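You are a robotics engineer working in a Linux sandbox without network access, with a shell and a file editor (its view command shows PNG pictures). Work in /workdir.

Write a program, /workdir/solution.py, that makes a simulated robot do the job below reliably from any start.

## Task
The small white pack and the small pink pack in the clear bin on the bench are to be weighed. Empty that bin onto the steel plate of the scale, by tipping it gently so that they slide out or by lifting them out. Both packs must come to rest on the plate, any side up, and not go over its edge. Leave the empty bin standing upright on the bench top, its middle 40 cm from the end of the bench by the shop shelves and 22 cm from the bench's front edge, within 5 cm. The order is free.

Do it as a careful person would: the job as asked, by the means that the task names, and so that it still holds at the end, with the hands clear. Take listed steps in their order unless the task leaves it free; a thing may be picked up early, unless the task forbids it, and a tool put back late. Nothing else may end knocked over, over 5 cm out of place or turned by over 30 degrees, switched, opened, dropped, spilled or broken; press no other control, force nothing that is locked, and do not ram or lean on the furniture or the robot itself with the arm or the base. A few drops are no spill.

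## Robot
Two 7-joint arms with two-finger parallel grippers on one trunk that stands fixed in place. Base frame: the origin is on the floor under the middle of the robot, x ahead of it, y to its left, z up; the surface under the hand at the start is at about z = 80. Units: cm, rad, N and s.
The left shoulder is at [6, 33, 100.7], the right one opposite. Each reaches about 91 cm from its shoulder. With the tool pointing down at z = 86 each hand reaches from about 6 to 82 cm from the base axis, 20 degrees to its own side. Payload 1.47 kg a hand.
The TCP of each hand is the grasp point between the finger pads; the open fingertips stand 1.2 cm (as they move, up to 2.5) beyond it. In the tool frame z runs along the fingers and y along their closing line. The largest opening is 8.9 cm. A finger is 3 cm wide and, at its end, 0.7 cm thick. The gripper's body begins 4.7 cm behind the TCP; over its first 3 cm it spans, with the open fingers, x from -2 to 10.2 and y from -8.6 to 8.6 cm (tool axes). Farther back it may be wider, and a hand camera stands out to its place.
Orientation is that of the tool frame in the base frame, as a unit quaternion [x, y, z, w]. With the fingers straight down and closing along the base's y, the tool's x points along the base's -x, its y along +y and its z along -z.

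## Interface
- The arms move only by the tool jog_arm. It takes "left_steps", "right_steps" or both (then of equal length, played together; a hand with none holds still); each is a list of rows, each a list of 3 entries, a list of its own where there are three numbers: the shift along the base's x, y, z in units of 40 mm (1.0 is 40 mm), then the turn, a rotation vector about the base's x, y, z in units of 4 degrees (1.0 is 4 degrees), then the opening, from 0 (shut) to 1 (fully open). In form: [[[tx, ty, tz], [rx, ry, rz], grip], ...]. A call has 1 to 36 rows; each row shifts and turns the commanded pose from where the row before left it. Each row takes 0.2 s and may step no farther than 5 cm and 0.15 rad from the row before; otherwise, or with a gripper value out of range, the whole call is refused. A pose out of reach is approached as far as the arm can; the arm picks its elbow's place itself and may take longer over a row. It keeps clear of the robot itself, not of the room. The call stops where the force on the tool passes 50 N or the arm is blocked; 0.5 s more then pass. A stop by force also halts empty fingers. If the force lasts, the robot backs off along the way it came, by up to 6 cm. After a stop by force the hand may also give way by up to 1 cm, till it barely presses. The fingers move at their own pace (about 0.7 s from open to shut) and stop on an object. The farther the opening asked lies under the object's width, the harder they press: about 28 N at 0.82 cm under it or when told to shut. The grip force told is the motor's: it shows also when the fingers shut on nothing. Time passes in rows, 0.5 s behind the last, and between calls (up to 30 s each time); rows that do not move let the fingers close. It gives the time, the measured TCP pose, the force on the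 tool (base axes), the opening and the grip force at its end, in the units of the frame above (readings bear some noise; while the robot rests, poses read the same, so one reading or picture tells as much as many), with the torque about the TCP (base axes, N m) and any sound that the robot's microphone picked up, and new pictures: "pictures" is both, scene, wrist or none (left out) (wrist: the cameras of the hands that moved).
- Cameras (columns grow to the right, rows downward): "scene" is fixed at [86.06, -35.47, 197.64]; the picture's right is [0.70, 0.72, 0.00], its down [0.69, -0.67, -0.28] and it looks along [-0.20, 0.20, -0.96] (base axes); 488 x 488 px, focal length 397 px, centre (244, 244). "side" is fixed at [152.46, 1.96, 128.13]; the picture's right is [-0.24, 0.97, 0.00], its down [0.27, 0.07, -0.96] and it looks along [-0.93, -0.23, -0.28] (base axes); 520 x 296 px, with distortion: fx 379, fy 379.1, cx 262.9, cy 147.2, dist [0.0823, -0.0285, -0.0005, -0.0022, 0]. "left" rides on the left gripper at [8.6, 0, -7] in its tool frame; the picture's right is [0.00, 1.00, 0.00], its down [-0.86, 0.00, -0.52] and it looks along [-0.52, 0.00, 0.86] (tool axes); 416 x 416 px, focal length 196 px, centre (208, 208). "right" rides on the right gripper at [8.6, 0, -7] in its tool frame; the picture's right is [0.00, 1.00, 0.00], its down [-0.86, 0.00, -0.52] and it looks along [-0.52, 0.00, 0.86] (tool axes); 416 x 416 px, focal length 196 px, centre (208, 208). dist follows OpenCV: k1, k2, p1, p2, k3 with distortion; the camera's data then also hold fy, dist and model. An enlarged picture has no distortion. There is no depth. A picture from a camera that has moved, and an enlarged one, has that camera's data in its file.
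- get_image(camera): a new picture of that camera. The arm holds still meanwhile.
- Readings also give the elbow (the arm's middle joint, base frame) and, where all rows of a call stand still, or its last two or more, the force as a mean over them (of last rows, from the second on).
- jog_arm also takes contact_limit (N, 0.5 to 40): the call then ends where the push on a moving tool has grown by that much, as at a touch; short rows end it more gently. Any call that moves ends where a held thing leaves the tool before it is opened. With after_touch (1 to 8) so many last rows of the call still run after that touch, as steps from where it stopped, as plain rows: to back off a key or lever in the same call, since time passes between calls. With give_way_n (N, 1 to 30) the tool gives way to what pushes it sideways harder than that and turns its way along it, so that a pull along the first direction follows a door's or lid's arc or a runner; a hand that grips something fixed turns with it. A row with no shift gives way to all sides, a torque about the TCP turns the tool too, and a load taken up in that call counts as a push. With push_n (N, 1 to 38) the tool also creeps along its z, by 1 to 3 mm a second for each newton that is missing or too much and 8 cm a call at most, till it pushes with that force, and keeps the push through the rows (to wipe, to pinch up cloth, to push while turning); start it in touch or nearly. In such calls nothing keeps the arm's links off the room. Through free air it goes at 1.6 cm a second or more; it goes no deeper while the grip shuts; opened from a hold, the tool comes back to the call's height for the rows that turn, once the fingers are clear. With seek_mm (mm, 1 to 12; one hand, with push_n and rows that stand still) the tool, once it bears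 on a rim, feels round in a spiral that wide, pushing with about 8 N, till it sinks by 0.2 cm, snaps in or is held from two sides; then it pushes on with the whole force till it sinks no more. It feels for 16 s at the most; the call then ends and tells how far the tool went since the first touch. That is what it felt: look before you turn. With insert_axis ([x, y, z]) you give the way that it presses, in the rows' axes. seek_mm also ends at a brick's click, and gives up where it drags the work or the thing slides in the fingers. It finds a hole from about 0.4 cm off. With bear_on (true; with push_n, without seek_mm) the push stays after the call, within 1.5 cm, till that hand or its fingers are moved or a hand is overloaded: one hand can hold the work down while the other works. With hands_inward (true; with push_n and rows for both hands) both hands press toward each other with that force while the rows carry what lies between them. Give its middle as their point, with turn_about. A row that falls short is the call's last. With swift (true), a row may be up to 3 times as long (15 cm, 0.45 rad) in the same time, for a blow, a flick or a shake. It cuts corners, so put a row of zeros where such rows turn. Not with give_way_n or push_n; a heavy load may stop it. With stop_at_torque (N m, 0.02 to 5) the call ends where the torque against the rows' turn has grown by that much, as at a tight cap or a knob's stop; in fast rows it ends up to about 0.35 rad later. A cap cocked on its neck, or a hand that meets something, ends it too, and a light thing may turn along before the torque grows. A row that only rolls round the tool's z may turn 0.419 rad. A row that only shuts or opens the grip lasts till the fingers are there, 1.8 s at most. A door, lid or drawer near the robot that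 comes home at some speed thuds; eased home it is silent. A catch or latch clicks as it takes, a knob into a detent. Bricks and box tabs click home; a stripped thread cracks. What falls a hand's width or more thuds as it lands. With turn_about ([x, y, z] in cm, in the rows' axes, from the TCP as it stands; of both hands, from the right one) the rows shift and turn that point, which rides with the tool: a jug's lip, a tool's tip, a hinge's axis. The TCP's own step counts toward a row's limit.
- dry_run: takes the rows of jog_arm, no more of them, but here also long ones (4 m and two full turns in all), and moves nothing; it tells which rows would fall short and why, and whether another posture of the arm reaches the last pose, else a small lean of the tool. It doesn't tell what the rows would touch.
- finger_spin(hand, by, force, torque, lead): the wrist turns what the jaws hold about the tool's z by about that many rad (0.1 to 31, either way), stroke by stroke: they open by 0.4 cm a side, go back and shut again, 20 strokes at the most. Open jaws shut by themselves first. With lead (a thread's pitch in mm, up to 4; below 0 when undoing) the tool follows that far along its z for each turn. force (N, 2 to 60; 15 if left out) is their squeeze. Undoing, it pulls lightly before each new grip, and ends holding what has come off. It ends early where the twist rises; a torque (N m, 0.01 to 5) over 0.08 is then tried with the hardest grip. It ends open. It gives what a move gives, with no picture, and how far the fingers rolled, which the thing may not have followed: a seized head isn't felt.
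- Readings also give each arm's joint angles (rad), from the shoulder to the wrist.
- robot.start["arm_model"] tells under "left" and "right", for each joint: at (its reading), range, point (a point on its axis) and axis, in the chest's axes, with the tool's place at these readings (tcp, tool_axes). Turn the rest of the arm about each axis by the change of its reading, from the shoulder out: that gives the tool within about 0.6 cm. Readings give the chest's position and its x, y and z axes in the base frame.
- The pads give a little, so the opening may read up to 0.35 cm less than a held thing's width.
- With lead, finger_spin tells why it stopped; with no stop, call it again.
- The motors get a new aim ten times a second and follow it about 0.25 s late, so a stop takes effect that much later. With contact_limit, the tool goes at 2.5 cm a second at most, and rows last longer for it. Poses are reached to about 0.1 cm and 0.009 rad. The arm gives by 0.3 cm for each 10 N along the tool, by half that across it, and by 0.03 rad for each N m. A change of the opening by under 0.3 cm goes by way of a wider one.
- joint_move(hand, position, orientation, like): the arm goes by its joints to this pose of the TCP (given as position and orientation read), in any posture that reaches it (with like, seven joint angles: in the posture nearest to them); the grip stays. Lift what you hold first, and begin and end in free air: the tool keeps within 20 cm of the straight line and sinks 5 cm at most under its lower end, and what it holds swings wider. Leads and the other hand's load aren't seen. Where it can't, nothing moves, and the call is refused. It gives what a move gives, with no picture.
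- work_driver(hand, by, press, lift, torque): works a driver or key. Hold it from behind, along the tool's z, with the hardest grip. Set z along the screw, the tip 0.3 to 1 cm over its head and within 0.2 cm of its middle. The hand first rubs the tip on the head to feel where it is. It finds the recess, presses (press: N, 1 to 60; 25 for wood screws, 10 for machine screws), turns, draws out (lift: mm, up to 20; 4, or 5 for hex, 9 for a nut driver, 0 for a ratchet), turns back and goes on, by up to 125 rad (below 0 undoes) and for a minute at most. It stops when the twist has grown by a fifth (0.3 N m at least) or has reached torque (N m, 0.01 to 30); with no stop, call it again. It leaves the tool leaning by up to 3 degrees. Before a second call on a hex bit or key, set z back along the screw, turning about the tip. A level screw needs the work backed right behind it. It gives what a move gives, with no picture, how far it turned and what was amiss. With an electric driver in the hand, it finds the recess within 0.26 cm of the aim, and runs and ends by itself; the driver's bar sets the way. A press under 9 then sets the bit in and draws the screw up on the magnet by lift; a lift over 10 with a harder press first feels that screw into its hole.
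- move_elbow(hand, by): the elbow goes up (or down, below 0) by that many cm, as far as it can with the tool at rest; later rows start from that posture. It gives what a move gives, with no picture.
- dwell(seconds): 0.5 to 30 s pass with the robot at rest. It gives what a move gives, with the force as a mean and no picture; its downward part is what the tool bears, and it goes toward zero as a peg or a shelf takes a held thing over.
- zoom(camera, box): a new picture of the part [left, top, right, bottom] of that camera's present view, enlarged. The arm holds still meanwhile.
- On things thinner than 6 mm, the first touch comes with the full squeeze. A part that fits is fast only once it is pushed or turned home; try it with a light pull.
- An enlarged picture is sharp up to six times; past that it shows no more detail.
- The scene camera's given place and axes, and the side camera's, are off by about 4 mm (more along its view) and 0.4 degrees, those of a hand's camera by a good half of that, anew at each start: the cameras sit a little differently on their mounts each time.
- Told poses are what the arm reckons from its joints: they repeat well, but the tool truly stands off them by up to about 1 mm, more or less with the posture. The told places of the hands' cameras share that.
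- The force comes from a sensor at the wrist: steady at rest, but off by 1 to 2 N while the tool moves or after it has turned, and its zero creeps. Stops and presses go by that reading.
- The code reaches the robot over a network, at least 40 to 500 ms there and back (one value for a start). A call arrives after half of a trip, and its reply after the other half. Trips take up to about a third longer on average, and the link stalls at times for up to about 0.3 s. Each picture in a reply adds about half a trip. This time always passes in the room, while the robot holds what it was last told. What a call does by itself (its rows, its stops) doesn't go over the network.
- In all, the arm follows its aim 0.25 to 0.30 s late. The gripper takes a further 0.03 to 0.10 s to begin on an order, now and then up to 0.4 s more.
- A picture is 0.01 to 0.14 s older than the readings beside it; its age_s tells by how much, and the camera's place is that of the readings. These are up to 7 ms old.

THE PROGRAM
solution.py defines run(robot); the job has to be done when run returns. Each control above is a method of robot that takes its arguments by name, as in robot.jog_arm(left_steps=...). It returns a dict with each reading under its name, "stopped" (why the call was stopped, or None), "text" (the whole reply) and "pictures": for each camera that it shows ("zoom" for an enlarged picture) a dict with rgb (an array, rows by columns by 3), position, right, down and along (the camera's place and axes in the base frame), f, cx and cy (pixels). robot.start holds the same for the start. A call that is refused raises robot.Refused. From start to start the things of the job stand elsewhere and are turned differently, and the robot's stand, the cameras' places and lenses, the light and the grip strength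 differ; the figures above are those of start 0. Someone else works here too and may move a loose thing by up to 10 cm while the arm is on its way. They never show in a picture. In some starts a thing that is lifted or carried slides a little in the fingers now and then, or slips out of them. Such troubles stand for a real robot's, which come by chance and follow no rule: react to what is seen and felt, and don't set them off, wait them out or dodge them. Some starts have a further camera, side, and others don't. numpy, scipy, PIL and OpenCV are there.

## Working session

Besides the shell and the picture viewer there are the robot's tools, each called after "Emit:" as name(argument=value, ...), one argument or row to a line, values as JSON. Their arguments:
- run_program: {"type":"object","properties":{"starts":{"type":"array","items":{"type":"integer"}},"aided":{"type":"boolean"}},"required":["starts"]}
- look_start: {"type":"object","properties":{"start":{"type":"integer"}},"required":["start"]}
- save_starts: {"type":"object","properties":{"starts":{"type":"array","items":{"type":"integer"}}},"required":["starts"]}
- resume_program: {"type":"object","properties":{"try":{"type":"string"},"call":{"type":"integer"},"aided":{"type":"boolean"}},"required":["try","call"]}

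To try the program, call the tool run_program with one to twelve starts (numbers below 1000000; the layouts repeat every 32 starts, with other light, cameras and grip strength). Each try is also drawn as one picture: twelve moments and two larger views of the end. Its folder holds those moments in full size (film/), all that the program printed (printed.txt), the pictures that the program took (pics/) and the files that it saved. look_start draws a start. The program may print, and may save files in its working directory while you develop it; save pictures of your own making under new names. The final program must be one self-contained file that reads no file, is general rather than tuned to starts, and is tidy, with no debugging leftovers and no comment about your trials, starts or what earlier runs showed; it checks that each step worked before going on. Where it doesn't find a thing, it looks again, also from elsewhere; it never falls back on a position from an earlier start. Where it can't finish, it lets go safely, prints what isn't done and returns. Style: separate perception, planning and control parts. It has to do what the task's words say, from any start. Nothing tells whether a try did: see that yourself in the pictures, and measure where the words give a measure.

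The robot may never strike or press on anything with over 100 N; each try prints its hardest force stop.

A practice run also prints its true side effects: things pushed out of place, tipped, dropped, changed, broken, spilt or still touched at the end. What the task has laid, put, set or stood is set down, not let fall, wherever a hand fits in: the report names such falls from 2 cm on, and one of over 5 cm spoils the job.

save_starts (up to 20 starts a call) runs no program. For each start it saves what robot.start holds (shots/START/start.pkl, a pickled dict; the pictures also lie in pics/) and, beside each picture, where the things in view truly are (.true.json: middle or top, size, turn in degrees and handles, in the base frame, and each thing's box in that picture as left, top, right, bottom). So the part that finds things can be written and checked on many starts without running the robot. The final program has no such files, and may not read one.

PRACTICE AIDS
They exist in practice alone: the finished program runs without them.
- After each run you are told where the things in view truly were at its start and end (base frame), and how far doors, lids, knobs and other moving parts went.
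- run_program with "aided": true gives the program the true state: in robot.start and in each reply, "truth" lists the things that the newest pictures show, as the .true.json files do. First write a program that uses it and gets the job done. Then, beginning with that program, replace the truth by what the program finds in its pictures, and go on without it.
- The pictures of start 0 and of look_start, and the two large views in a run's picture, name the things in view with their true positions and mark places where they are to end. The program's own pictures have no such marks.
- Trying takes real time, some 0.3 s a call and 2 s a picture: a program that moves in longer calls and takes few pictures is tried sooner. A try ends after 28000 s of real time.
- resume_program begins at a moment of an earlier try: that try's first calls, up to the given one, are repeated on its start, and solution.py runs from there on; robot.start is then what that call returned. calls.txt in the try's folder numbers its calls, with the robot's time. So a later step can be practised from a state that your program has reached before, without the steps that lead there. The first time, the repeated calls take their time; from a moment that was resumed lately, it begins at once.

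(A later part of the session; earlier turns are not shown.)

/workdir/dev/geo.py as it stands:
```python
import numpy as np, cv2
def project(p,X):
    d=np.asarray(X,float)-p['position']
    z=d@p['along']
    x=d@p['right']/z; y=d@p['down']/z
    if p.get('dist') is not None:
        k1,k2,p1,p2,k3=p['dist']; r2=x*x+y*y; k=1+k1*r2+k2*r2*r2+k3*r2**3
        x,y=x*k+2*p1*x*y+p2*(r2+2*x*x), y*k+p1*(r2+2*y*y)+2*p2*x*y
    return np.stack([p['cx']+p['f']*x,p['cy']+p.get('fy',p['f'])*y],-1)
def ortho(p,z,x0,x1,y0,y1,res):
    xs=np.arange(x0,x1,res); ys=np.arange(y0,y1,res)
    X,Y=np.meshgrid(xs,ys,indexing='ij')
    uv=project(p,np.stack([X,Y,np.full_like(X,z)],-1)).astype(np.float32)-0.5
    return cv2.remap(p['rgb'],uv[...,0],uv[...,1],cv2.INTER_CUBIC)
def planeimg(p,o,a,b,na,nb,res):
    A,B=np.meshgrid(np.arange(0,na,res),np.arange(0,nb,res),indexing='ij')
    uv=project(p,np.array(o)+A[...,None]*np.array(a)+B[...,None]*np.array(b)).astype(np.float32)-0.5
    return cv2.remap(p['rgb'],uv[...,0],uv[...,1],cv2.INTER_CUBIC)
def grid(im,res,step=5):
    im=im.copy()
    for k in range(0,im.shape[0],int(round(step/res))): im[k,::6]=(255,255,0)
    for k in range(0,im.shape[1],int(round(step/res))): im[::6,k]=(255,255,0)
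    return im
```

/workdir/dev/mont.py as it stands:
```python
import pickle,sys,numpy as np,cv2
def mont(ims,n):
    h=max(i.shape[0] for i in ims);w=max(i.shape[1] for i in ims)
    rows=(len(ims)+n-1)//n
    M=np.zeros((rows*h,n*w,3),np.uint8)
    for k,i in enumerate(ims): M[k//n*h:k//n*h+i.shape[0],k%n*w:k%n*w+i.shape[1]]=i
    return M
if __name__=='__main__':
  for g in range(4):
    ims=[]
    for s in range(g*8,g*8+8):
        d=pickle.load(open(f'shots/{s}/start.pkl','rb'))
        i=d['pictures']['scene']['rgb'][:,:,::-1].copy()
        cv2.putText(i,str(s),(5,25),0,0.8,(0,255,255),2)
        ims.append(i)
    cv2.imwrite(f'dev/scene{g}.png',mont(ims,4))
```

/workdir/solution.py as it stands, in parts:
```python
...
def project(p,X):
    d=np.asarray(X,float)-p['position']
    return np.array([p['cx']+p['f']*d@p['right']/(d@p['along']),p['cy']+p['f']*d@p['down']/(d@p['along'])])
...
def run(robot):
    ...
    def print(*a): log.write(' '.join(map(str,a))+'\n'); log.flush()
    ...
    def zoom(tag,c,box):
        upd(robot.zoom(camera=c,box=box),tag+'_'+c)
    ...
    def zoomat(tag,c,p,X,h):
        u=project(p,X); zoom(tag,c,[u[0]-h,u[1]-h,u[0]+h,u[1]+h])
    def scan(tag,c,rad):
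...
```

```bash
cd /workdir; python3 - <<'E'
s=open('solution.py').read()
s=s.replace("u=project(p,X); zoom(","u=project(p,X); u=np.clip(u,h+.01,np.array([520,296] if c=='side' else [416,416])-h-.01); zoom(")
open('solution.py','w').write(s)
E
```

```text
(no output)
```

Emit:
run_program(
  starts=[101,54],
  aided=true,
)

```text
start 101: the program ran to its end; ended at 188 s after 102 calls; force stops 0; side effects: milk was dropped, not set down; peach milk was dropped, not set down; picture: runs/008_start101/film.png
truly, at the start (base frame, cm): milk biscuit pack middle [49.0, 2.0, 81.9], turned -90.0 degrees; scale platter top [83.0, -44.0, 89.1], turned -90.0 degrees; peach biscuit pack middle [62.0, 2.0, 81.9], turned -90.0 degrees; rose cake bin middle [54.9, 2.0, 86.2], turned -90.0 degrees; weighing bench top [41.0, -21.0, 80.0], turned -90.0 degrees; calculator middle [42.0, -36.0, 81.0], turned -90.0 degrees; bars key middle [64.2, -31.9, 88.0], slid to -0.0 (shut 0.0, open 0.3); bags key middle [64.2, -36.8, 88.0], slid to -0.0 (shut 0.0, open 0.3); crackers key middle [64.2, -41.8, 88.0], slid to -0.0 (shut 0.0, open 0.3)
truly, at the end (base frame, cm): milk biscuit pack middle [79.5, -38.7, 90.6], turned -47.0 degrees; scale platter top [83.0, -44.0, 89.1], turned -90.0 degrees; peach biscuit pack middle [83.9, -48.4, 90.6], turned -129.0 degrees; rose cake bin middle [54.9, 2.0, 86.2], turned -90.0 degrees; weighing bench top [41.0, -21.0, 80.0], turned -90.0 degrees; scale platter middle [83.0, -44.0, 88.9], slid to 0.0 (shut -0.2, open 0.6); price scale middle [81.1, -49.0, 99.2], turned -90.0 degrees; crackers key middle [64.2, -41.8, 88.0], slid to -0.0 (shut 0.0, open 0.3); tare key middle [64.2, -46.7, 88.0], slid to -0.0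 (shut 0.0, open 0.3); bags key middle [64.2, -36.8, 88.0], slid to -0.0 (shut 0.0, open 0.3); print key middle [64.2, -51.7, 88.0], slid to -0.0 (shut 0.0, open 0.3); scale power switch middle [65.4, -56.3, 88.5], slid to 2.4 (shut 0.0, open 2.4); bars key middle [64.2, -31.9, 88.0], slid to -0.0 (shut 0.0, open 0.3); label roll lid middle [65.9, -65.1, 88.2], turned to -0.0 degrees (shut 0.0, open 105.0); label roll middle [67.4, -64.7, 84.1], turned -90.0 degrees; calculator middle [42.0, -36.0, 81.0], turned -90.0 degrees
truly, parts that move: bars key slides from 0 (shut) to 3 (open) mm: -0 at the start, -0 to -0 on the way, -0 at the end; bags key slides from 0 (shut) to 3 (open) mm: -0 at the start, -0 to -0 on the way, -0 at the end; crackers key slides from 0 (shut) to 3 (open) mm: -0 at the start, -0 to -0 on the way, -0 at the end; tare key slides from 0 (shut) to 3 (open) mm: -0 at the start, -0 to -0 on the way, -0 at the end; print key slides from 0 (shut) to 3 (open) mm: -0 at the start, -0 to -0 on the way, -0 at the end; scale power switch slides from 0 (shut) to 24 (open) mm: 24 at the start, 24 to 24 on the way, 24 at the end; label roll lid turns from 0 (shut) to 105 (open) degrees: -0 at the start, -0 to -0 on the way, -0 at the end; scale platter slides from -2 (shut) to 6 (open) mm: 0 at the start, 0 to 0 on the way, 0 at the end

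start 54: the program ran to its end; ended at 183 s after 102 calls; force stops 0; side effects: peach milk was dropped, not set down; milk was dropped, not set down; picture: runs/008_start54/film.png
truly, at the start (base frame, cm): milk biscuit pack middle [39.0, 0.9, 81.9], turned -90.0 degrees; scale platter top [73.0, -49.0, 89.1], turned -90.0 degrees; peach biscuit pack middle [52.0, 0.9, 81.9], turned -90.0 degrees; rose cake bin middle [44.9, 0.9, 86.2], turned -90.0 degrees; weighing bench top [31.0, -26.0, 80.0], turned -90.0 degrees; bars key middle [54.2, -36.9, 88.0], slid to -0.0 (shut 0.0, open 0.3); calculator middle [32.0, -37.1, 81.0], turned -90.0 degrees; bags key middle [54.2, -41.8, 88.0], slid to -0.0 (shut 0.0, open 0.3); crackers key middle [54.2, -46.8, 88.0], slid to -0.0 (shut 0.0, open 0.3)
truly, at the end (base frame, cm): milk biscuit pack middle [70.0, -44.4, 90.6], turned 34.0 degrees; scale platter top [73.0, -49.0, 89.1], turned -90.0 degrees; peach biscuit pack middle [73.4, -53.1, 90.6], turned -136.0 degrees; rose cake bin middle [44.9, 0.9, 86.2], turned -90.0 degrees; weighing bench top [31.0, -26.0, 80.0], turned -90.0 degrees; scale platter middle [73.0, -49.0, 88.9], slid to 0.0 (shut -0.2, open 0.6); price scale middle [71.1, -54.0, 99.2], turned -90.0 degrees; crackers key middle [54.2, -46.8, 88.0], slid to -0.0 (shut 0.0, open 0.3); tare key middle [54.2, -51.7, 88.0], slid to -0.0 (shut 0.0, open 0.3); bags key middle [54.2, -41.8, 88.0], slid to -0.0 (shut 0.0, open 0.3); print key middle [54.2, -56.7, 88.0], slid to -0.0 (shut 0.0, open 0.3); scale power switch middle [55.4, -61.3, 88.5], slid to 2.4 (shut 0.0, open 2.4); bars key middle [54.2, -36.9, 88.0], slid to -0.0 (shut 0.0, open 0.3); label roll lid middle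 [55.9, -70.1, 88.2], turned to -0.0 degrees (shut 0.0, open 105.0); label roll middle [57.4, -69.7, 84.1], turned -90.0 degrees; calculator middle [32.0, -37.1, 81.0], turned -90.0 degrees
truly, parts that move: bars key slides from 0 (shut) to 3 (open) mm: -0 at the start, -0 to -0 on the way, -0 at the end; bags key slides from 0 (shut) to 3 (open) mm: -0 at the start, -0 to -0 on the way, -0 at the end; crackers key slides from 0 (shut) to 3 (open) mm: -0 at the start, -0 to -0 on the way, -0 at the end; tare key slides from 0 (shut) to 3 (open) mm: -0 at the start, -0 to -0 on the way, -0 at the end; scale platter slides from -2 (shut) to 6 (open) mm: 0 at the start, 0 to 0 on the way, 0 at the end; print key slides from 0 (shut) to 3 (open) mm: -0 at the start, -0 to -0 on the way, -0 at the end; scale power switch slides from 0 (shut) to 24 (open) mm: 24 at the start, 24 to 24 on the way, 24 at the end; label roll lid turns from 0 (shut) to 105 (open) degrees: -0 at the start, -0 to -0 on the way, -0 at the end
```

```bash
cd /workdir; grep PACK runs/008*/log.txt | cut -c1-200 | sed 's/.*name//' ; grep -h ">>" runs/008*/log.txt | grep -v "times;" | cut -c1-200; cat > dev/t4.py <<'E'
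import pickle,sys
sys.path.insert(0,'dev')
from geo import *; from mont import mont
P=pickle.load(open('runs/008_start101/rec.pkl','rb'))
ims=[]
for t,c,p,T in P:
    if t.endswith('side'):
        ims.append(grid(planeimg(p,[60,-20,135],[0,0,-1],[0,1,0],30,30,1/14),1/14,5)[:,:,::-1])
for s in (101,54):
  P=pickle.load(open(f'runs/008_start{s}/rec.pkl','rb'))
  L=[p for t,c,p,T in P if t=='pack_right'][2::3]
  ims+=[p['rgb'][:,:,::-1] for p in L]
cv2.imwrite('dev/o.png',cv2.resize(mont(ims,4),None,fx=0.85,fy=0.85,interpolation=cv2.INTER_AREA))
E
python3 dev/t4.py
```

```text
': 'peach biscuit pack', 'centre': [62.0, 2.0, 81.9], 'size': [4.7, 3.0, 7.3], 'yaw': -90.0, 'tilt': 90, 'foot_top_z': [80.4, 83.4]}
': 'peach biscuit pack', 'centre': [67.2, -2.3, 81.9], 'size': [4.7, 3.0, 7.3], 'yaw': -132.0, 'tilt': 90, 'foot_top_z': [80.4, 83.4]}
': 'milk biscuit pack', 'centre': [49.0, 2.0, 81.9], 'size': [4.7, 3.0, 7.3], 'yaw': -90.0, 'tilt': 90, 'foot_top_z': [80.4, 83.4]}
': 'milk biscuit pack', 'centre': [46.3, 1.2, 82.8], 'size': [4.7, 3.0, 7.3], 'yaw': -142.0, 'tilt': 90, 'foot_top_z': [80.4, 85.1]}
': 'milk biscuit pack', 'centre': [68.6, -24.0, 81.5], 'size': [4.7, 3.0, 7.3], 'yaw': -174.0, 'tilt': 90, 'foot_top_z': [80.0, 83.0]}
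': 'peach biscuit pack', 'centre': [52.0, 0.9, 81.9], 'size': [4.7, 3.0, 7.3], 'yaw': -90.0, 'tilt': 90, 'foot_top_z': [80.4, 83.4]}
': 'peach biscuit pack', 'centre': [49.2, 0.8, 81.9], 'size': [4.7, 3.0, 7.3], 'yaw': -67.0, 'tilt': 90, 'foot_top_z': [80.4, 83.4]}
': 'milk biscuit pack', 'centre': [39.0, 0.9, 81.9], 'size': [4.7, 3.0, 7.3], 'yaw': -90.0, 'tilt': 90, 'foot_top_z': [80.4, 83.4]}
': 'milk biscuit pack', 'centre': [48.2, 2.8, 81.9], 'size': [4.7, 3.0, 7.3], 'yaw': -71.0, 'tilt': 90, 'foot_top_z': [80.4, 83.4]}
': 'milk biscuit pack', 'centre': [77.2, -19.4, 81.5], 'size': [4.7, 3.0, 7.3], 'yaw': 166.0, 'tilt': 90, 'foot_top_z': [80.0, 83.0]}
     >> heard: thud
     >> heard: thud
     >> heard: thud
     >> heard: thud
     >> heard: thud
     >> heard: thud
     >> right hand out of reach, approached as far as the arm can: row 14 (row 14: the arm is stretched; short by 0.3 cm and 0.07 rad)
     >> right hand out of reach, approached as far as the arm can: row 7 (row 7: joint 3 at its end (1 is at the shoulder); short by 1.1 cm and 0.0 rad)
```

View /workdir/dev/o.png

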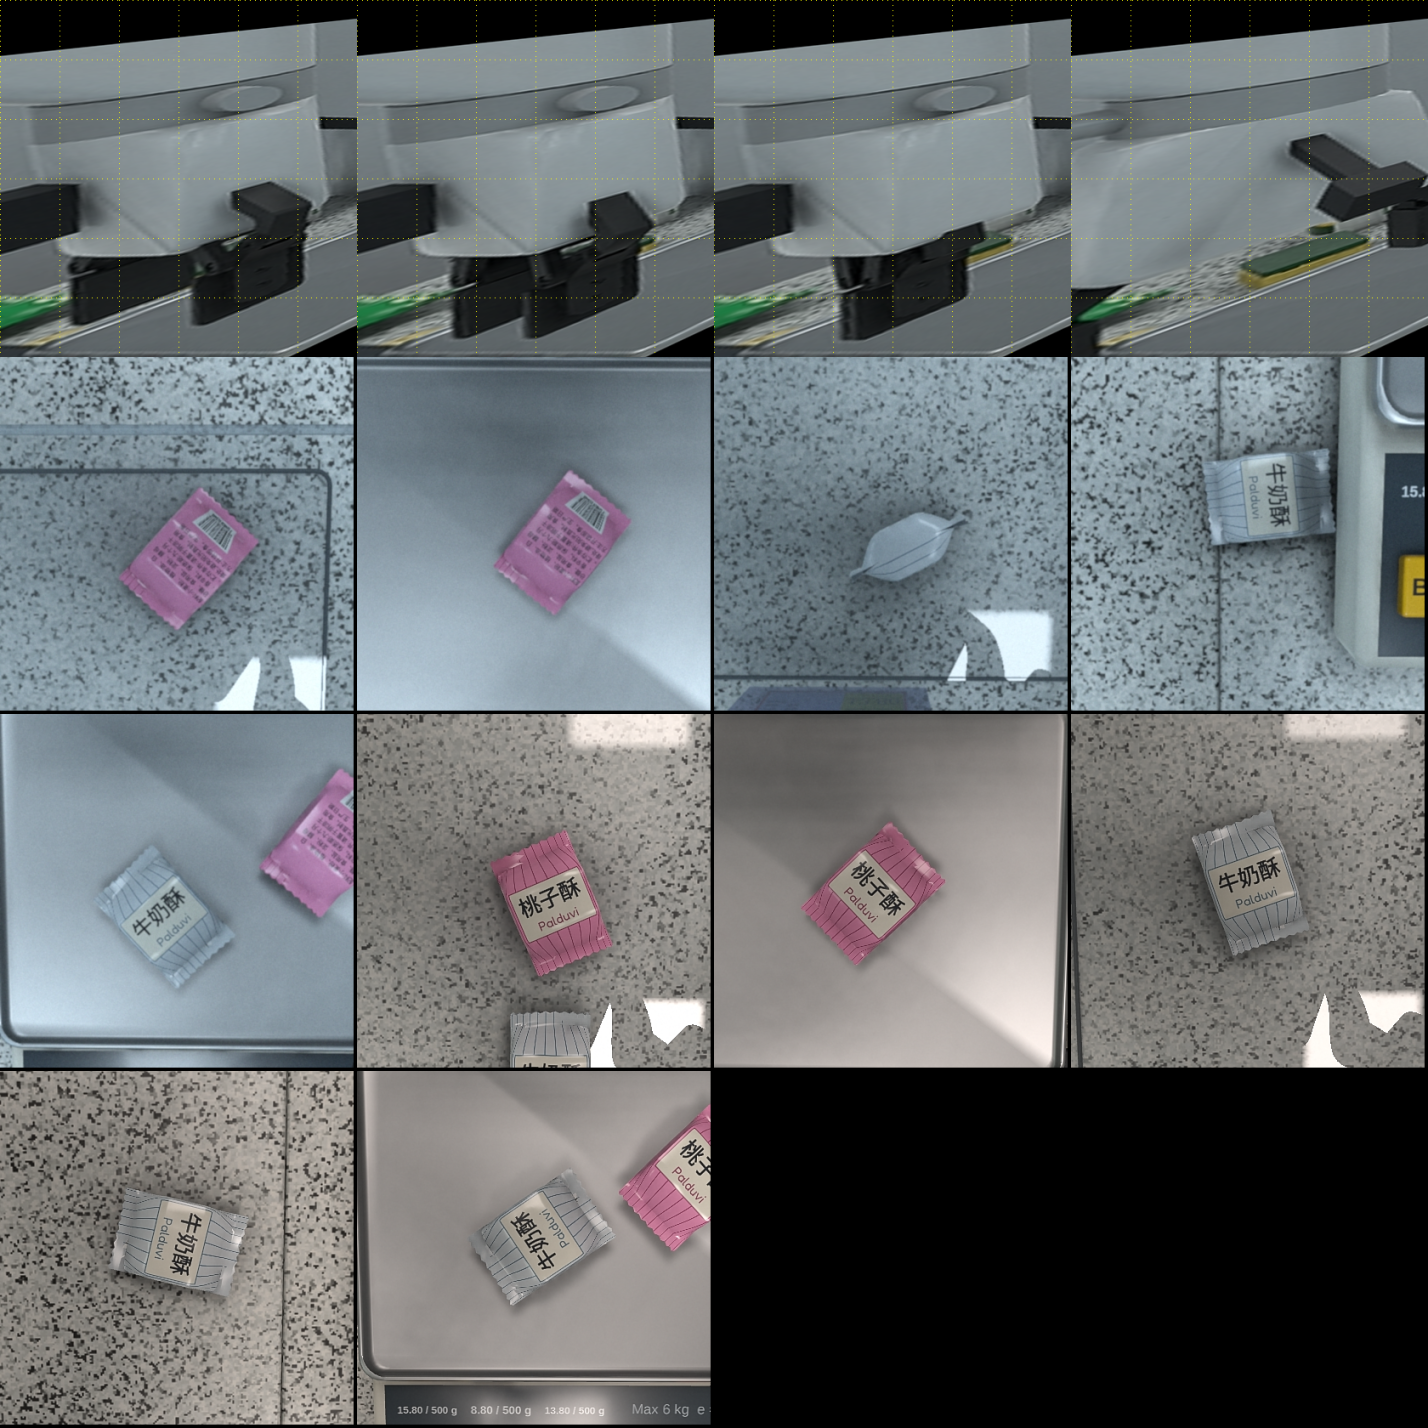

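```bash
cd /workdir; cat > dev/t4.py <<'E'
import pickle,sys
sys.path.insert(0,'dev')
from geo import *; from mont import mont
ims=[]
for s in (54,101):
  P=pickle.load(open(f'runs/008_start{s}/rec.pkl','rb'))
  for t,c,p,T in P:
    if t.endswith('side'):
        a=np.array([60,-5,119])-p['position']; print(p['position'],p['along'],p['rgb'].shape)
        if abs(a[0])>abs(a[1]): ims.append(grid(planeimg(p,[60,-20,135],[0,0,-1],[0,1,0],30,30,1/14),1/14,5)[:,:,::-1])
        else: ims.append(grid(planeimg(p,[45,-5,135],[0,0,-1],[1,0,0],30,30,1/14),1/14,5)[:,:,::-1])
for s in (54,101):
  P=pickle.load(open(f'runs/008_start{s}/rec.pkl','rb'))
  for t,c,p,T in P:
    if t=='scale':
        pl=T['scale platter']['top']
        for z in (89.1,80): ims.append(grid(ortho(p,z,pl[0]-35,pl[0]+25,pl[1]-35,pl[1]+25,1/7),1/7)[:,:,::-1])
cv2.imwrite('dev/o.png',mont(ims,4))
E
python3 dev/t4.py; grep -v "^   " runs/008_start54/log.txt | grep -v PACK | sed "s/.*('r'/ /" | awk -F'[' '{print $2 "|" $4}' | sed 's/\].*|/|/' | awk 'NR%3==0' | head -40
```

```text
[126.46  39.28 137.84] [-0.7502 -0.5429 -0.3775] (295, 520, 3)
[126.46  39.28 137.84] [-0.7502 -0.5429 -0.3775] (295, 520, 3)
[126.46  39.28 137.84] [-0.7502 -0.5429 -0.3775] (295, 520, 3)
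[126.46  39.28 137.84] [-0.7502 -0.5429 -0.3775] (295, 520, 3)
[ 33.18  76.94 140.86] [ 0.118  -0.8744 -0.4706] (295, 520, 3)
[ 33.18  76.94 140.86] [ 0.118  -0.8744 -0.4706] (295, 520, 3)
[ 33.18  76.94 140.86] [ 0.118  -0.8744 -0.4706] (295, 520, 3)
[ 33.18  76.94 140.86] [ 0.118  -0.8744 -0.4706] (295, 520, 3)
59.95, -5.13, 110.15|0.394, 0.576, 0.155, 0.86, -0.082, 1.712, 0.51])
59.95, -5.1, 109.98|0.394, 0.578, 0.155, 0.864, -0.082, 1.71, 0.51])
31.06, -4.09, 99.9|0.087, -0.763, 0.827, 2.52, 0.269, 0.89, 0.7])
52.08, 0.92, 98.07|-1.456, -0.384, 2.011, 1.833, 0.236, 0.934, 0.501])
52.06, 0.93, 100.08|-1.438, -0.36, 1.99, 1.799, 0.209, 0.976, 0.515])
43.89, 0.87, 105.01|-1.278, 0.218, 2.211, 2.035, -0.609, 1.037, 1.189])
45.1, 2.12, 100.31|-1.23, 0.072, 2.093, 2.08, -0.517, 0.864, 1.143])
39.99, 0.96, 99.96|-1.353, 0.25, 2.325, 2.211, -0.67, 0.948, 1.319])
49.23, 0.86, 83.16|-1.653, -0.454, 2.325, 2.131, 0.518, 0.49, -0.072])
69.98, -55.02, 95.94|-1.058, 0.714, 0.942, 1.461, -0.476, 0.93, -0.312])
59.88, -58.58, 109.19|-1.651, 0.29, 1.295, 1.707, -0.126, 0.948, -0.374])
38.88, 0.93, 98.01|-1.726, 0.133, 2.632, 2.183, -0.346, 0.937, 1.093])
39.0, 0.88, 99.97|-1.676, 0.155, 2.587, 2.14, -0.344, 0.998, 1.079])
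33.87, 0.92, 105.0|-1.297, 0.41, 2.48, 2.189, -0.705, 1.206, 1.438])
42.99, 3.28, 100.38|-1.237, 0.089, 2.155, 2.087, -0.539, 0.897, 1.21])
40.05, 0.85, 100.01|-1.339, 0.257, 2.313, 2.213, -0.682, 0.951, 1.323])
48.22, 2.84, 83.14|-1.63, -0.466, 2.342, 2.108, 0.45, 0.499, 0.101])
69.89, -22.0, 100.06|-2.292, -0.565, 2.217, 1.482, 0.569, 1.075, -0.424])
63.22, -14.02, 100.02|-1.695, -0.375, 1.939, 1.897, 0.318, 0.703, 0.145])
77.14, -19.57, 82.71|-2.737, -1.114, 2.489, 0.895, 0.876, 1.258, -1.511])
69.97, -42.84, 99.8|-2.384, -0.983, 1.724, 1.333, 0.742, 1.302, 0.689])
64.97, -42.91, 104.99|-2.091, -0.428, 1.698, 1.808, 0.693, 0.934, -0.616])
64.73, -43.57, 109.14|-2.096, -0.421, 1.642, 1.71, 0.677, 1.049, -0.606])
64.17, -48.92, 109.1|-2.262, -0.422, 1.703, 1.676, 0.709, 1.075, -0.712])
```

View /workdir/dev/o.png

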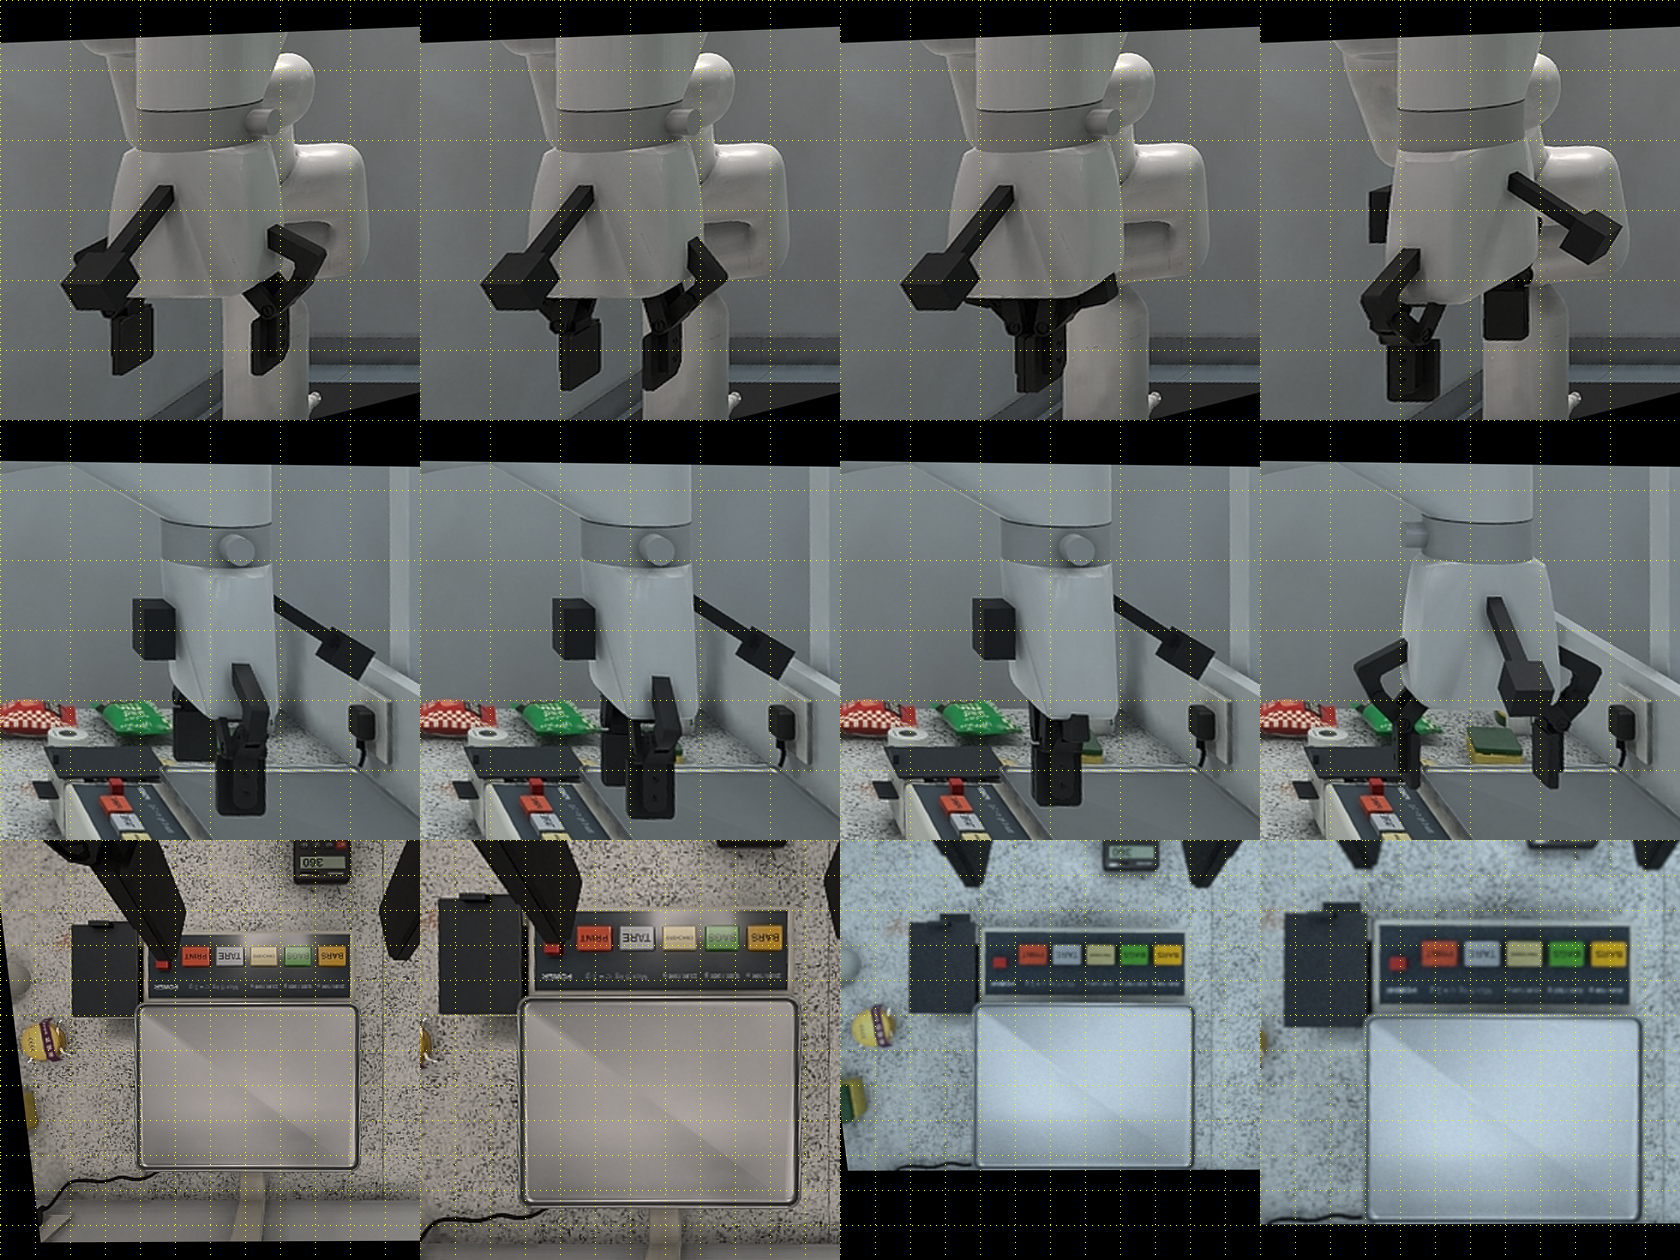

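```bash
cd /workdir; mkdir -p src; cat > src/p0_head.py <<'E'
"""Lift two small packs out of a clear bin onto a scale, then stand the bin at its place on the bench.

Parts: the models of the things, perception, planning, control, and the job itself.
Lengths are in cm in the base frame, angles in degrees.
"""
from dataclasses import dataclass, replace
from itertools import combinations, product

import cv2
import numpy as np
from scipy.spatial.transform import Rotation

# ======================================================================================
# Models
# ======================================================================================

BENCH_Z = 80.0
GOAL_FROM_FRONT = 22.0
GOAL_FROM_END = 40.0

BIN_OUTLINE = (35.1, 26.0)      # the dark line round its floor: length, width
BIN_WALL_SPACING = 26.2         # between the middles of the long walls
BIN_FLOOR_Z = BENCH_Z + 0.4
BIN_RIM_Z = BENCH_Z + 12.4

PLATE_OUTLINE = (23.3, 31.0)    # the dark line round the plate: depth, width
PLATE_FLAT = (22.0, 30.0)
PLATE_Z = BENCH_Z + 9.1
KEY_PANEL_Z = BENCH_Z + 8.0
SCALE_BODY = ((-23.0, 14.0), (-17.0, 17.0))     # spans in the plate's frame
SCALE_PRINTER = ((-24.0, -9.0), (-26.5, -16.0))
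SCALE_DISPLAY = ((13.0, 24.0), (-17.0, 17.0))

PACK_LENGTH, PACK_WIDTH, PACK_THICKNESS = 7.3, 4.7, 3.0
COLOURS = ("pink", "white")

CAMERA_PLACE = np.array([8.6, 0.0, -7.0])       # of a hand camera, in the tool frame
FULL_OPENING = 8.9


def turn_2d(yaw):
    c, s = np.cos(np.radians(yaw)), np.sin(np.radians(yaw))
    return np.array([[c, -s], [s, c]])


def wrap(angle, period=360.0):
    return (angle + period / 2) % period - period / 2


@dataclass(frozen=True)
class Place:
    """A position and heading on a level plane."""
    x: float
    y: float
    yaw: float = 0.0

    @property
    def xy(self):
        return np.array([self.x, self.y])

    def to_base(self, points):
        return np.asarray(points, float) @ turn_2d(self.yaw).T + self.xy

    def to_local(self, points):
        return (np.asarray(points, float) - self.xy) @ turn_2d(self.yaw)

    def shifted(self, along, across):
        return Place(*self.to_base([along, across]), self.yaw)

    def covers(self, points, size, margin=0.0):
        """Which points lie in the rectangle of that size about this place."""
        return np.all(np.abs(self.to_local(points)) <= np.asarray(size) / 2 + margin, axis=-1)

    def distance(self, other):
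        return float(np.linalg.norm(self.xy - other.xy))


@dataclass(frozen=True)
class Pack:
    """A pack as seen: its heading is that of its length."""
    colour: str
    place: Place
    width: float
    foot_z: float
    top_z: float
    score: float

    @property
    def corners(self):
        return self.place.to_base([(a * PACK_LENGTH / 2, b * self.width / 2) for a, b in product((-1, 1), repeat=2)])

E
cat > src/p1_perception.py <<'E'

# ======================================================================================
# Perception
# ======================================================================================

def blur(image, sigma):
    return cv2.GaussianBlur(image, (0, 0), sigma)


def box_mean(image, rows, columns):
    return cv2.blur(image, (int(columns) | 1, int(rows) | 1))


def shifted(image, rows, columns):
    """The image as read that many cells further on, with zeros beyond its border."""
    shift = np.float32([[1, 0, columns], [0, 1, rows]])
    return cv2.warpAffine(image, shift, image.shape[::-1], flags=cv2.INTER_LINEAR | cv2.WARP_INVERSE_MAP)


def peak(image):
    row, column = np.unravel_index(np.argmax(image), image.shape)
    return float(image[row, column]), row, column


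class Grid:
    """A square of cells on a level plane; its rows follow its heading."""

    def __init__(self, place, radius, cell):
        self.place, self.cell = place, cell
        self.half = int(round(radius / cell))
        self.size = 2 * self.half + 1

    def place_at(self, row, column):
        return self.place.shifted((row - self.half) * self.cell, (column - self.half) * self.cell)

    def points(self):
        steps = (np.arange(self.size) - self.half) * self.cell
        return self.place.to_base(np.stack(np.meshgrid(steps, steps, indexing="ij"), axis=-1))

    def cells_to_base(self, z):
        """The matrix that takes (column, row, 1) to a point of the base frame."""
        axes = turn_2d(self.place.yaw) * self.cell
        return np.vstack([np.column_stack([axes[:, 1], axes[:, 0], self.place_at(0, 0).xy]), [0.0, 0.0, z]])


class View:
    """A picture with its camera, which can be resampled on level planes."""

    def __init__(self, picture, on_hand):
        self.position = np.asarray(picture["position"], float)
        self.axes = np.array([picture["right"], picture["down"], picture["along"]], float)
        self.lens = np.array([[picture["f"], 0.0, picture["cx"] - 0.5],
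                              [0.0, picture.get("fy", picture["f"]), picture["cy"] - 0.5],
                              [0.0, 0.0, 1.0]])
        self.rgb = np.asarray(picture["rgb"], np.float32)
        if picture.get("dist") is not None:
            self.rgb = cv2.undistort(self.rgb, self.lens, np.asarray(picture["dist"], float))
        self.light = np.log(self.rgb.mean(axis=2) + 12.0)
        self.clear = (~self._own_gripper() if on_hand else np.ones(self.light.shape)).astype(np.float32)

    def _own_gripper(self):
        rows, columns = np.indices(self.light.shape)
        side = np.abs(columns - self.lens[0, 2]) / self.lens[0, 0]
        down = (rows - self.lens[1, 2]) / self.lens[1, 1]
        finger = (down > 0.13) & (side > 0.33) & (side < 0.53 + 1.0 * (down - 0.13))
        return finger | (down > 0.68) | ((down > 0.45) & (side > 0.33))

    def pixels_per_cm(self, z):
        return self.lens[0, 0] / (self.position[2] - z)

    def smoothed(self, image, cell, z):
        """The image without the detail that a grid of that cell size cannot hold."""
        return blur(image, max(0.3, 0.45 * cell * self.pixels_per_cm(z)))

    def resample(self, image, grid, z):
        to_base = grid.cells_to_base(z) - np.outer(self.position, [0.0, 0.0, 1.0])
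        return cv2.warpPerspective(image, self.lens @ self.axes @ to_base, (grid.size, grid.size),
                                   flags=cv2.INTER_LINEAR | cv2.WARP_INVERSE_MAP)

    def plan(self, grid, z):
        """Log brightness on the grid, and where it is known."""
        light = self.resample(self.smoothed(self.light, grid.cell, z), grid, z)
        known = cv2.erode((self.resample(self.clear, grid, z) > 0.99).astype(np.float32), np.ones((7, 7)))
        return light, known

    def grain(self, z):
        """Fine detail at even contrast, and where neither glare nor the gripper hides it."""
        scale = self.pixels_per_cm(z)
        band = blur(self.light, max(0.7, 0.07 * scale)) - blur(self.light, max(1.8, 0.3 * scale))
        glare = (self.rgb.min(axis=2) > 235).astype(np.uint8)
        reach = np.ones((int(0.7 * scale) | 1,) * 2, np.uint8)
        glare = cv2.dilate(cv2.morphologyEx(glare, cv2.MORPH_OPEN, reach), reach)
        known = self.clear * (1 - glare)
        return known * band / np.sqrt(blur(band * band, 0.3 * scale) + 0.012 ** 2), known


def search_headings(measure, centre, headings):
    """The best (score, place) that measure(grid place) finds, first coarsely, then finely in heading."""
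    step = headings[1] - headings[0]
    best = max((measure(replace(centre, yaw=yaw)) for yaw in headings), key=lambda found: found[0])
    finer = best[1].yaw + step * np.linspace(-0.6, 0.6, 7)
    return max((measure(replace(centre, yaw=yaw)) for yaw in finer), key=lambda found: found[0])


def outline_strength(views, grid, z, size, line_width):
    """For each cell as the middle: how well a dark line shows on all four sides of a rectangle."""
    gap = line_width / grid.cell
    sides = []
    for axis in (0, 1):
        step = np.array([1.0, 0.0] if axis == 0 else [0.0, 1.0])
        stretch = np.where(step, 1, 1.6 / grid.cell)
        length = np.where(step, 1, (size[1 - axis] - 2.0) / grid.cell)
        total = weight = 0.0
        for view in views:
            light, known = view.plan(grid, z)
            light = box_mean(light, *stretch)
            darker = np.minimum(shifted(light, *(gap * step)), shifted(light, *(-gap * step))) - light
            total = total + known * np.clip(darker / 0.1, -0.3, 1.0)
            weight = weight + known
        line = box_mean(total, *length) / np.maximum(box_mean(weight, *length), 0.5)
        line = cv2.dilate(line, np.ones(np.where(step, 3, 1), np.uint8)) * 0.7 + line * 0.3
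        sides += [shifted(line, *(sign * step * size[axis] / 2 / grid.cell)) for sign in (-1, 1)]
    sides = np.sort(sides, axis=0)
    return (2 * sides[0] + sides[1] + 0.5 * (sides[2] + sides[3])) / 4


def roughness(view, grid, z):
    """Contrast of fine detail per cell, not misled by single edges, and where it is known."""
    light, known = view.plan(grid, z)
    detail = np.abs(blur(light, 0.5) - blur(light, 0.4 / grid.cell))
    return cv2.medianBlur(np.uint8(np.clip(detail * 2000, 0, 255)), int(1.6 / grid.cell) | 1) / np.float32(2000), known


def find_bin(views, near, radius, headings):
    """(score, place) of the bin, by the dark line round its floor."""
    def measure(place):
        grid = Grid(place, radius + 19.0, 0.2)
        score, row, column = peak(outline_strength(views, grid, BENCH_Z + 0.3, BIN_OUTLINE, 0.6))
        return score, grid.place_at(row, column)
    return search_headings(measure, near, headings)


def find_plate(views, near, radius, headings):
    """(score, place) of the scale's plate: a dark outline round a smooth inside."""
    def measure(place):
        grid = Grid(place, radius + 17.0, 0.25)
        smooth = weight = 0.0
        for view in views:
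            rough, known = roughness(view, grid, PLATE_Z)
            smooth, weight = smooth + known * (rough < 0.012), weight + known
        inside = np.array(PLATE_FLAT) * 0.85 / grid.cell
        share = box_mean(smooth, *inside) / np.maximum(box_mean(weight, *inside), 0.5)
        outline = outline_strength(views, grid, PLATE_Z + 0.2, PLATE_OUTLINE, 0.8)
        score, row, column = peak(outline * np.clip(share / 0.6, 0.0, 1.0))
        return score, grid.place_at(row, column)
    return search_headings(measure, near, headings)


def find_bench_corner(view, near, radius, headings):
    """(score, place) of the bench's front left corner, where its speckled top ends two ways."""
    def measure(place):
        grid = Grid(place, radius, 0.25)
        rough, known = roughness(view, grid, BENCH_Z)
        speckled = known * np.clip(rough / max(0.5 * np.percentile(rough[known > 0], 85), 0.008), 0.0, 1.0)
        depth, length = 3.0 / grid.cell, 24.0 / grid.cell

        def share(rows, columns, down, right):
            seen = np.maximum(box_mean(known, rows, columns), 0.3)
            return shifted(box_mean(speckled, rows, columns) / seen, down, right), \
                shifted(box_mean(known - speckled, rows, columns) / seen, down, right)
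        front = share(depth, length, depth / 2, -length / 2)[0] * share(depth, length, -depth / 2, -length / 2)[1]
        end = share(length, depth, length / 2, -depth / 2)[0] * share(length, depth, length / 2, depth / 2)[1]
        score, row, column = peak(np.sqrt(np.maximum(front * end, 0.0)))
        return score, grid.place_at(row, column)
    return search_headings(measure, near, headings)
E
cat > dev/lib.py <<'E'
import pickle,sys,glob,time
sys.path.insert(0,'/workdir/dev')
src=''.join(open(f).read() for f in sorted(glob.glob('/workdir/src/p*.py')))
import types
M=types.ModuleType('sol'); sys.modules['sol']=M
exec(compile(src,'sol','exec'),M.__dict__)
from sol import *
from mont import mont
def col(a): return cv2.applyColorMap(np.clip(a*255,0,255).astype(np.uint8),cv2.COLORMAP_TURBO)
E
cat > dev/e1.py <<'E'
from lib import *
import json
for d in sorted(glob.glob('runs/00[56]_*')):
    P=pickle.load(open(d+'/rec.pkl','rb'))
    def get(tag,c,k=0):
        p,T=[(p,T) for t,cc,p,T in P if t==tag and cc==c][k]; return View(p,c!='scene'),T
    T=P[-1][3]; pl=np.array(T['scale platter']['top'][:2])
    f=lambda r,t:'%.2f %5.1f %5.1f %5.1f |'%(r[0],*(r[1].xy-t),r[1].yaw)
    out=d[5:]+' '; t0=time.time()
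    out+=' corner '+f(find_bench_corner(get('survey','left')[0],Place(45,50),45,np.arange(-15,16,5)),pl+[-56,113])
    out+=' plate '+f(find_plate([get('scale','right')[0]],Place(70,-40),25,np.arange(-15,16,3)),pl)
    out+=f(find_plate([get('up','right',1)[0]],Place(70,-40),25,np.arange(-15,16,3)),pl)
    V=[get('bin%d'%k,'right')[0] for k in range(3)]; b=get('bin2','right')[1]['rose cake bin']['centre'][:2]+np.array([0.1,0])
    out+=' bin '+f(find_bin(V,Place(50,0),20,np.arange(-15,16,3)),b)+f(find_bin(V[2:],Place(50,0),20,np.arange(-15,16,3)),b)
    b=get('upbin','left')[1]['rose cake bin']['centre'][:2]+np.array([0.1,0])
    out+=f(find_bin([get('upbin','left')[0],get('upbin','right')[0]],Place(*b),10,np.arange(-15,16,3)),b)
    print(out,'%.1fs'%(time.time()-t0))
for s in range(32):
    st=pickle.load(open(f'shots/{s}/start.pkl','rb')); T={}
    for c in st['pictures']:
        for t in json.load(open(f'shots/{s}/pics/000_{c}.true.json'))['things']: T[t['name']]=t
    pl=np.array(T['scale platter'].get('top',T['scale platter'].get('centre'))[:2]); b=T['rose cake bin']['centre'][:2]+np.array([0.1,0])
    v=View(st['pictures']['scene'],False); t0=time.time()
    print(s,f(find_plate([v],Place(65,-20),50,np.arange(-15,16,3)),pl),f(find_bin([v],Place(55,0),45,np.arange(-15,16,3)),b),f(find_bin([View(st['pictures'][h],True) for h in('left','right')],Place(55,0),45,np.arange(-15,16,3)),b),'%.1fs'%(time.time()-t0))
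E
python3 dev/e1.py
```

```text
005_start0  corner 0.59  -0.1   1.1  -2.0 | plate 0.60   0.0  -0.2   0.0 |0.59   0.0  -0.2   0.6 | bin 0.76   0.1  -0.2   0.0 |1.00   0.1  -0.2   0.0 |0.64   0.0  -0.2   0.0 | 3.2s
006_start1  corner 0.63  -1.3   7.9  -5.0 | plate 0.76   0.5   0.0   0.0 |0.52  -0.2   0.2   0.0 | bin 0.78   0.1   0.4  -0.6 |0.76   0.2   0.2   1.2 |0.56   0.0   0.0   0.0 | 3.5s
006_start10  corner 0.58  -0.4   2.0  -3.0 | plate 0.61   0.0  -0.2   0.0 |0.56   0.0  -0.2   0.0 | bin 0.82   0.1  -0.2   0.0 |0.75  -0.0  -0.0  -0.6 |0.58   0.0   0.0  -0.6 | 2.5s
006_start13  corner 0.63  -0.8   0.8   0.0 | plate 0.54  -1.5   0.0   0.0 |0.55   0.0   0.2   0.0 | bin 0.79   0.0   0.2   0.0 |0.78   0.1  -0.1   1.2 |0.62   0.2   0.2   0.0 | 2.7s
006_start15  corner 0.64  -1.0   0.8   0.0 | plate 0.60   0.0  -0.2   0.0 |0.71   0.0  -0.2   0.0 | bin 0.85   0.0  -0.1   0.0 |0.79   0.2  -0.0   0.6 |0.59   0.0  -0.2   0.0 | 2.9s
006_start22  corner 0.57  -3.1   4.8   6.0 | plate 0.62   0.2   0.0   0.0 |0.61   0.2   0.0   0.0 | bin 0.72   0.0   0.2  -0.6 |0.69   0.0   0.4  -0.6 |0.43   0.2  -0.0  -1.2 | 3.1s
006_start27  corner 0.62  -2.2  -0.8   4.0 | plate 0.86   0.0   0.0   0.0 |0.74  -0.0  -0.2   0.6 | bin 0.84  -0.2   0.0   0.0 |0.82  -0.2  -0.1   0.6 |0.57   0.0   0.0  -0.6 | 3.4s
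006_start30  corner 0.60  -2.6   4.7   6.0 | plate 0.77  -0.3  -0.0  -0.6 |0.64  -0.3   0.2  -0.6 | bin 0.65  -0.4  -0.2   0.0 |0.76  -0.4   0.1  -0.6 |0.40   0.0   0.0  -1.2 | 2.7s
006_start4  corner 0.57  -0.9   0.8  -1.0 | plate 0.54  -1.3  -0.2  -1.2 |0.59  -0.5   0.1  -0.6 | bin 0.73   0.2   0.0  -0.6 |0.74   0.2   0.2  -0.6 |0.51   0.2   0.0   0.0 | 2.5s
0 0.55   0.2  -0.1  -0.6 | 0.94   0.1   0.0   0.0 | 0.62  -0.2   0.3   0.6 | 4.2s
1 0.36  -1.8   0.0   0.0 | 0.93  -0.5  -0.0   0.6 | 0.46   0.0  -0.1   0.0 | 3.7s
2 0.77  -0.2  -0.6   0.6 | 0.93  -0.8  -0.5   0.6 | 0.37  -0.2  -0.0   0.0 | 4.3s
3 0.71   0.2   0.7   0.6 | 0.57   0.0   0.6   0.0 | 0.43   0.0  -0.2   0.0 | 3.8s
4 0.30   1.3   0.1  -1.2 | 0.81   1.0   0.1   0.0 | 0.47  -0.0  -0.1  -0.6 | 4.2s
5 0.53  -0.2  -0.1   0.6 | 0.92  -0.6  -0.0   0.6 | 0.54   0.0  -0.4   0.0 | 4.4s
6 0.63  -0.2  -0.2  -0.6 | 0.68  -0.3   0.0   0.0 | 0.45  -0.1  -0.3   0.6 | 5.7s
7 0.76  -1.2   0.5   0.0 | 0.63  -1.2   0.6  -0.6 | 0.75   0.2   0.0   0.0 | 5.6s
8 0.28   1.6   1.0  -3.6 | 0.75   0.4   0.9   0.0 | 0.60  -0.2   0.3   0.0 | 6.6s
9 0.53   0.5   0.2   0.0 | 0.90   0.5   0.6   0.0 | 0.50  -0.0   0.1  -0.6 | 6.9s
10 0.74  -0.8   0.0   0.0 | 0.68  -0.6   0.4  -0.6 | 0.60  -0.0   0.0  -0.6 | 5.3s
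11 0.82   0.5  -1.2   0.0 | 0.96   0.2  -1.0   0.0 | 0.45   0.0   0.2   0.0 | 4.9s
12 0.66  -0.5  -0.5   0.0 | 0.96  -0.9  -0.3  -0.6 | 0.44   0.0   0.0   0.0 | 4.8s
13 0.62  -0.2   0.8   0.0 | 0.83  -0.2   1.2   0.0 | 0.64  -0.4  -0.2   0.0 | 4.8s
14 0.85   0.2  -0.8   0.0 | 0.74   0.4  -0.5  -0.6 | 0.39  -0.0  -0.3  -0.6 | 4.6s
15 0.42  -2.4  -0.6   0.6 | 0.84  -0.8  -0.5   0.0 | 0.63   0.2   0.1   0.0 | 4.7s
16 0.43  -1.5  -0.2   0.0 | 0.66   0.2  -0.1   0.0 | 0.58   0.2   0.1   0.0 | 5.6s
17 0.60  -0.1  -0.1  -0.6 | 0.62   0.5  -0.3  -0.6 | 0.69  -0.2   0.0   0.0 | 5.3s
18 0.79   0.2   0.8   0.0 | 0.85   0.0   1.0   0.0 | 0.27  -0.8  -0.4  -0.6 | 5.9s
19 0.85  -0.3  -0.6  -0.6 | 0.94   0.2  -0.3   0.0 | 0.29  -0.4   0.5   0.0 | 5.4s
20 0.69   0.8   0.0   0.0 | 0.89   0.4   0.3   0.0 | 0.45   0.2   0.1   0.0 | 5.5s
21 0.43  -0.6  -0.7  -0.6 | 0.96   1.2  -0.4   0.0 | 0.43   0.8  -0.2   0.0 | 4.5s
22 0.51   1.0  -0.2   0.0 | 0.65   0.6  -0.3   0.0 | 0.58  -0.6  -0.0   0.6 | 5.1s
23 0.51   1.2  -0.2   0.0 | 0.99   1.0   0.0   0.0 | 0.87  -0.2   0.2   0.0 | 6.0s
24 0.72   0.2  -0.2   0.0 | 0.96  -0.2  -0.2   0.0 | 0.49   0.2  -0.2   0.0 | 5.3s
25 0.36  -1.5  -0.5   0.0 | 0.94   0.0  -0.2   0.0 | 0.65   0.0  -0.4   0.0 | 5.0s
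26 0.74  -0.5  -0.2   0.0 | 0.88  -1.4  -0.3   0.0 | 0.53  -0.2  -0.1   0.0 | 4.6s
27 0.50   1.0   0.2   0.0 | 0.61   1.0   0.2   0.0 | 0.64  -0.2   0.3  -0.6 | 5.0s
28 0.48   0.0   1.0   0.0 | 0.96  -0.6   0.8   0.6 | 0.52   0.0  -0.4   0.0 | 4.7s
29 0.40   1.5   0.7   0.6 | 0.90  -0.2   0.8   0.6 | 0.53   0.1  -0.4   0.0 | 4.5s
30 0.48  -0.2  -0.5   0.0 | 0.77   0.0  -0.4   0.0 | 0.57  -0.6   0.2   0.0 | 4.2s
31 0.58   0.5   0.2   0.0 | 0.95   0.2   0.2   0.0 | 0.39  -0.2   0.2   0.0 | 4.6s
```

```bash
cd /workdir; cat > dev/t5.py <<'E'
from lib import *
ims=[]
for s in (1,22,30,4):
    P=pickle.load(open(f'runs/006_start{s}/rec.pkl','rb'))
    def get(tag,c,k=0):
        p,T=[(p,T) for t,cc,p,T in P if t==tag and cc==c][k]; return View(p,c!='scene'),T
    pl=np.array(P[-1][3]['scale platter']['top'][:2])
    v=get('survey','left')[0]; g=Grid(Place(45,55),40,0.25)
    r,k=roughness(v,g,80); ims+=[(v.resample(v.rgb,g,80)*(0.5+0.5*k[...,None]))[:,:,::-1].astype(np.uint8),col(r/0.06)]
    v=get('scale','right')[0]; g=Grid(Place(*pl),24,0.15)
    r,k=roughness(v,g,89.1); ims+=[(v.resample(v.rgb,g,89.1)*(0.5+0.5*k[...,None]))[:,:,::-1].astype(np.uint8),col(r/0.06)]
cv2.imwrite('dev/o.png',mont(ims,4))
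E
python3 dev/t5.py
```

```text
(no output)
```

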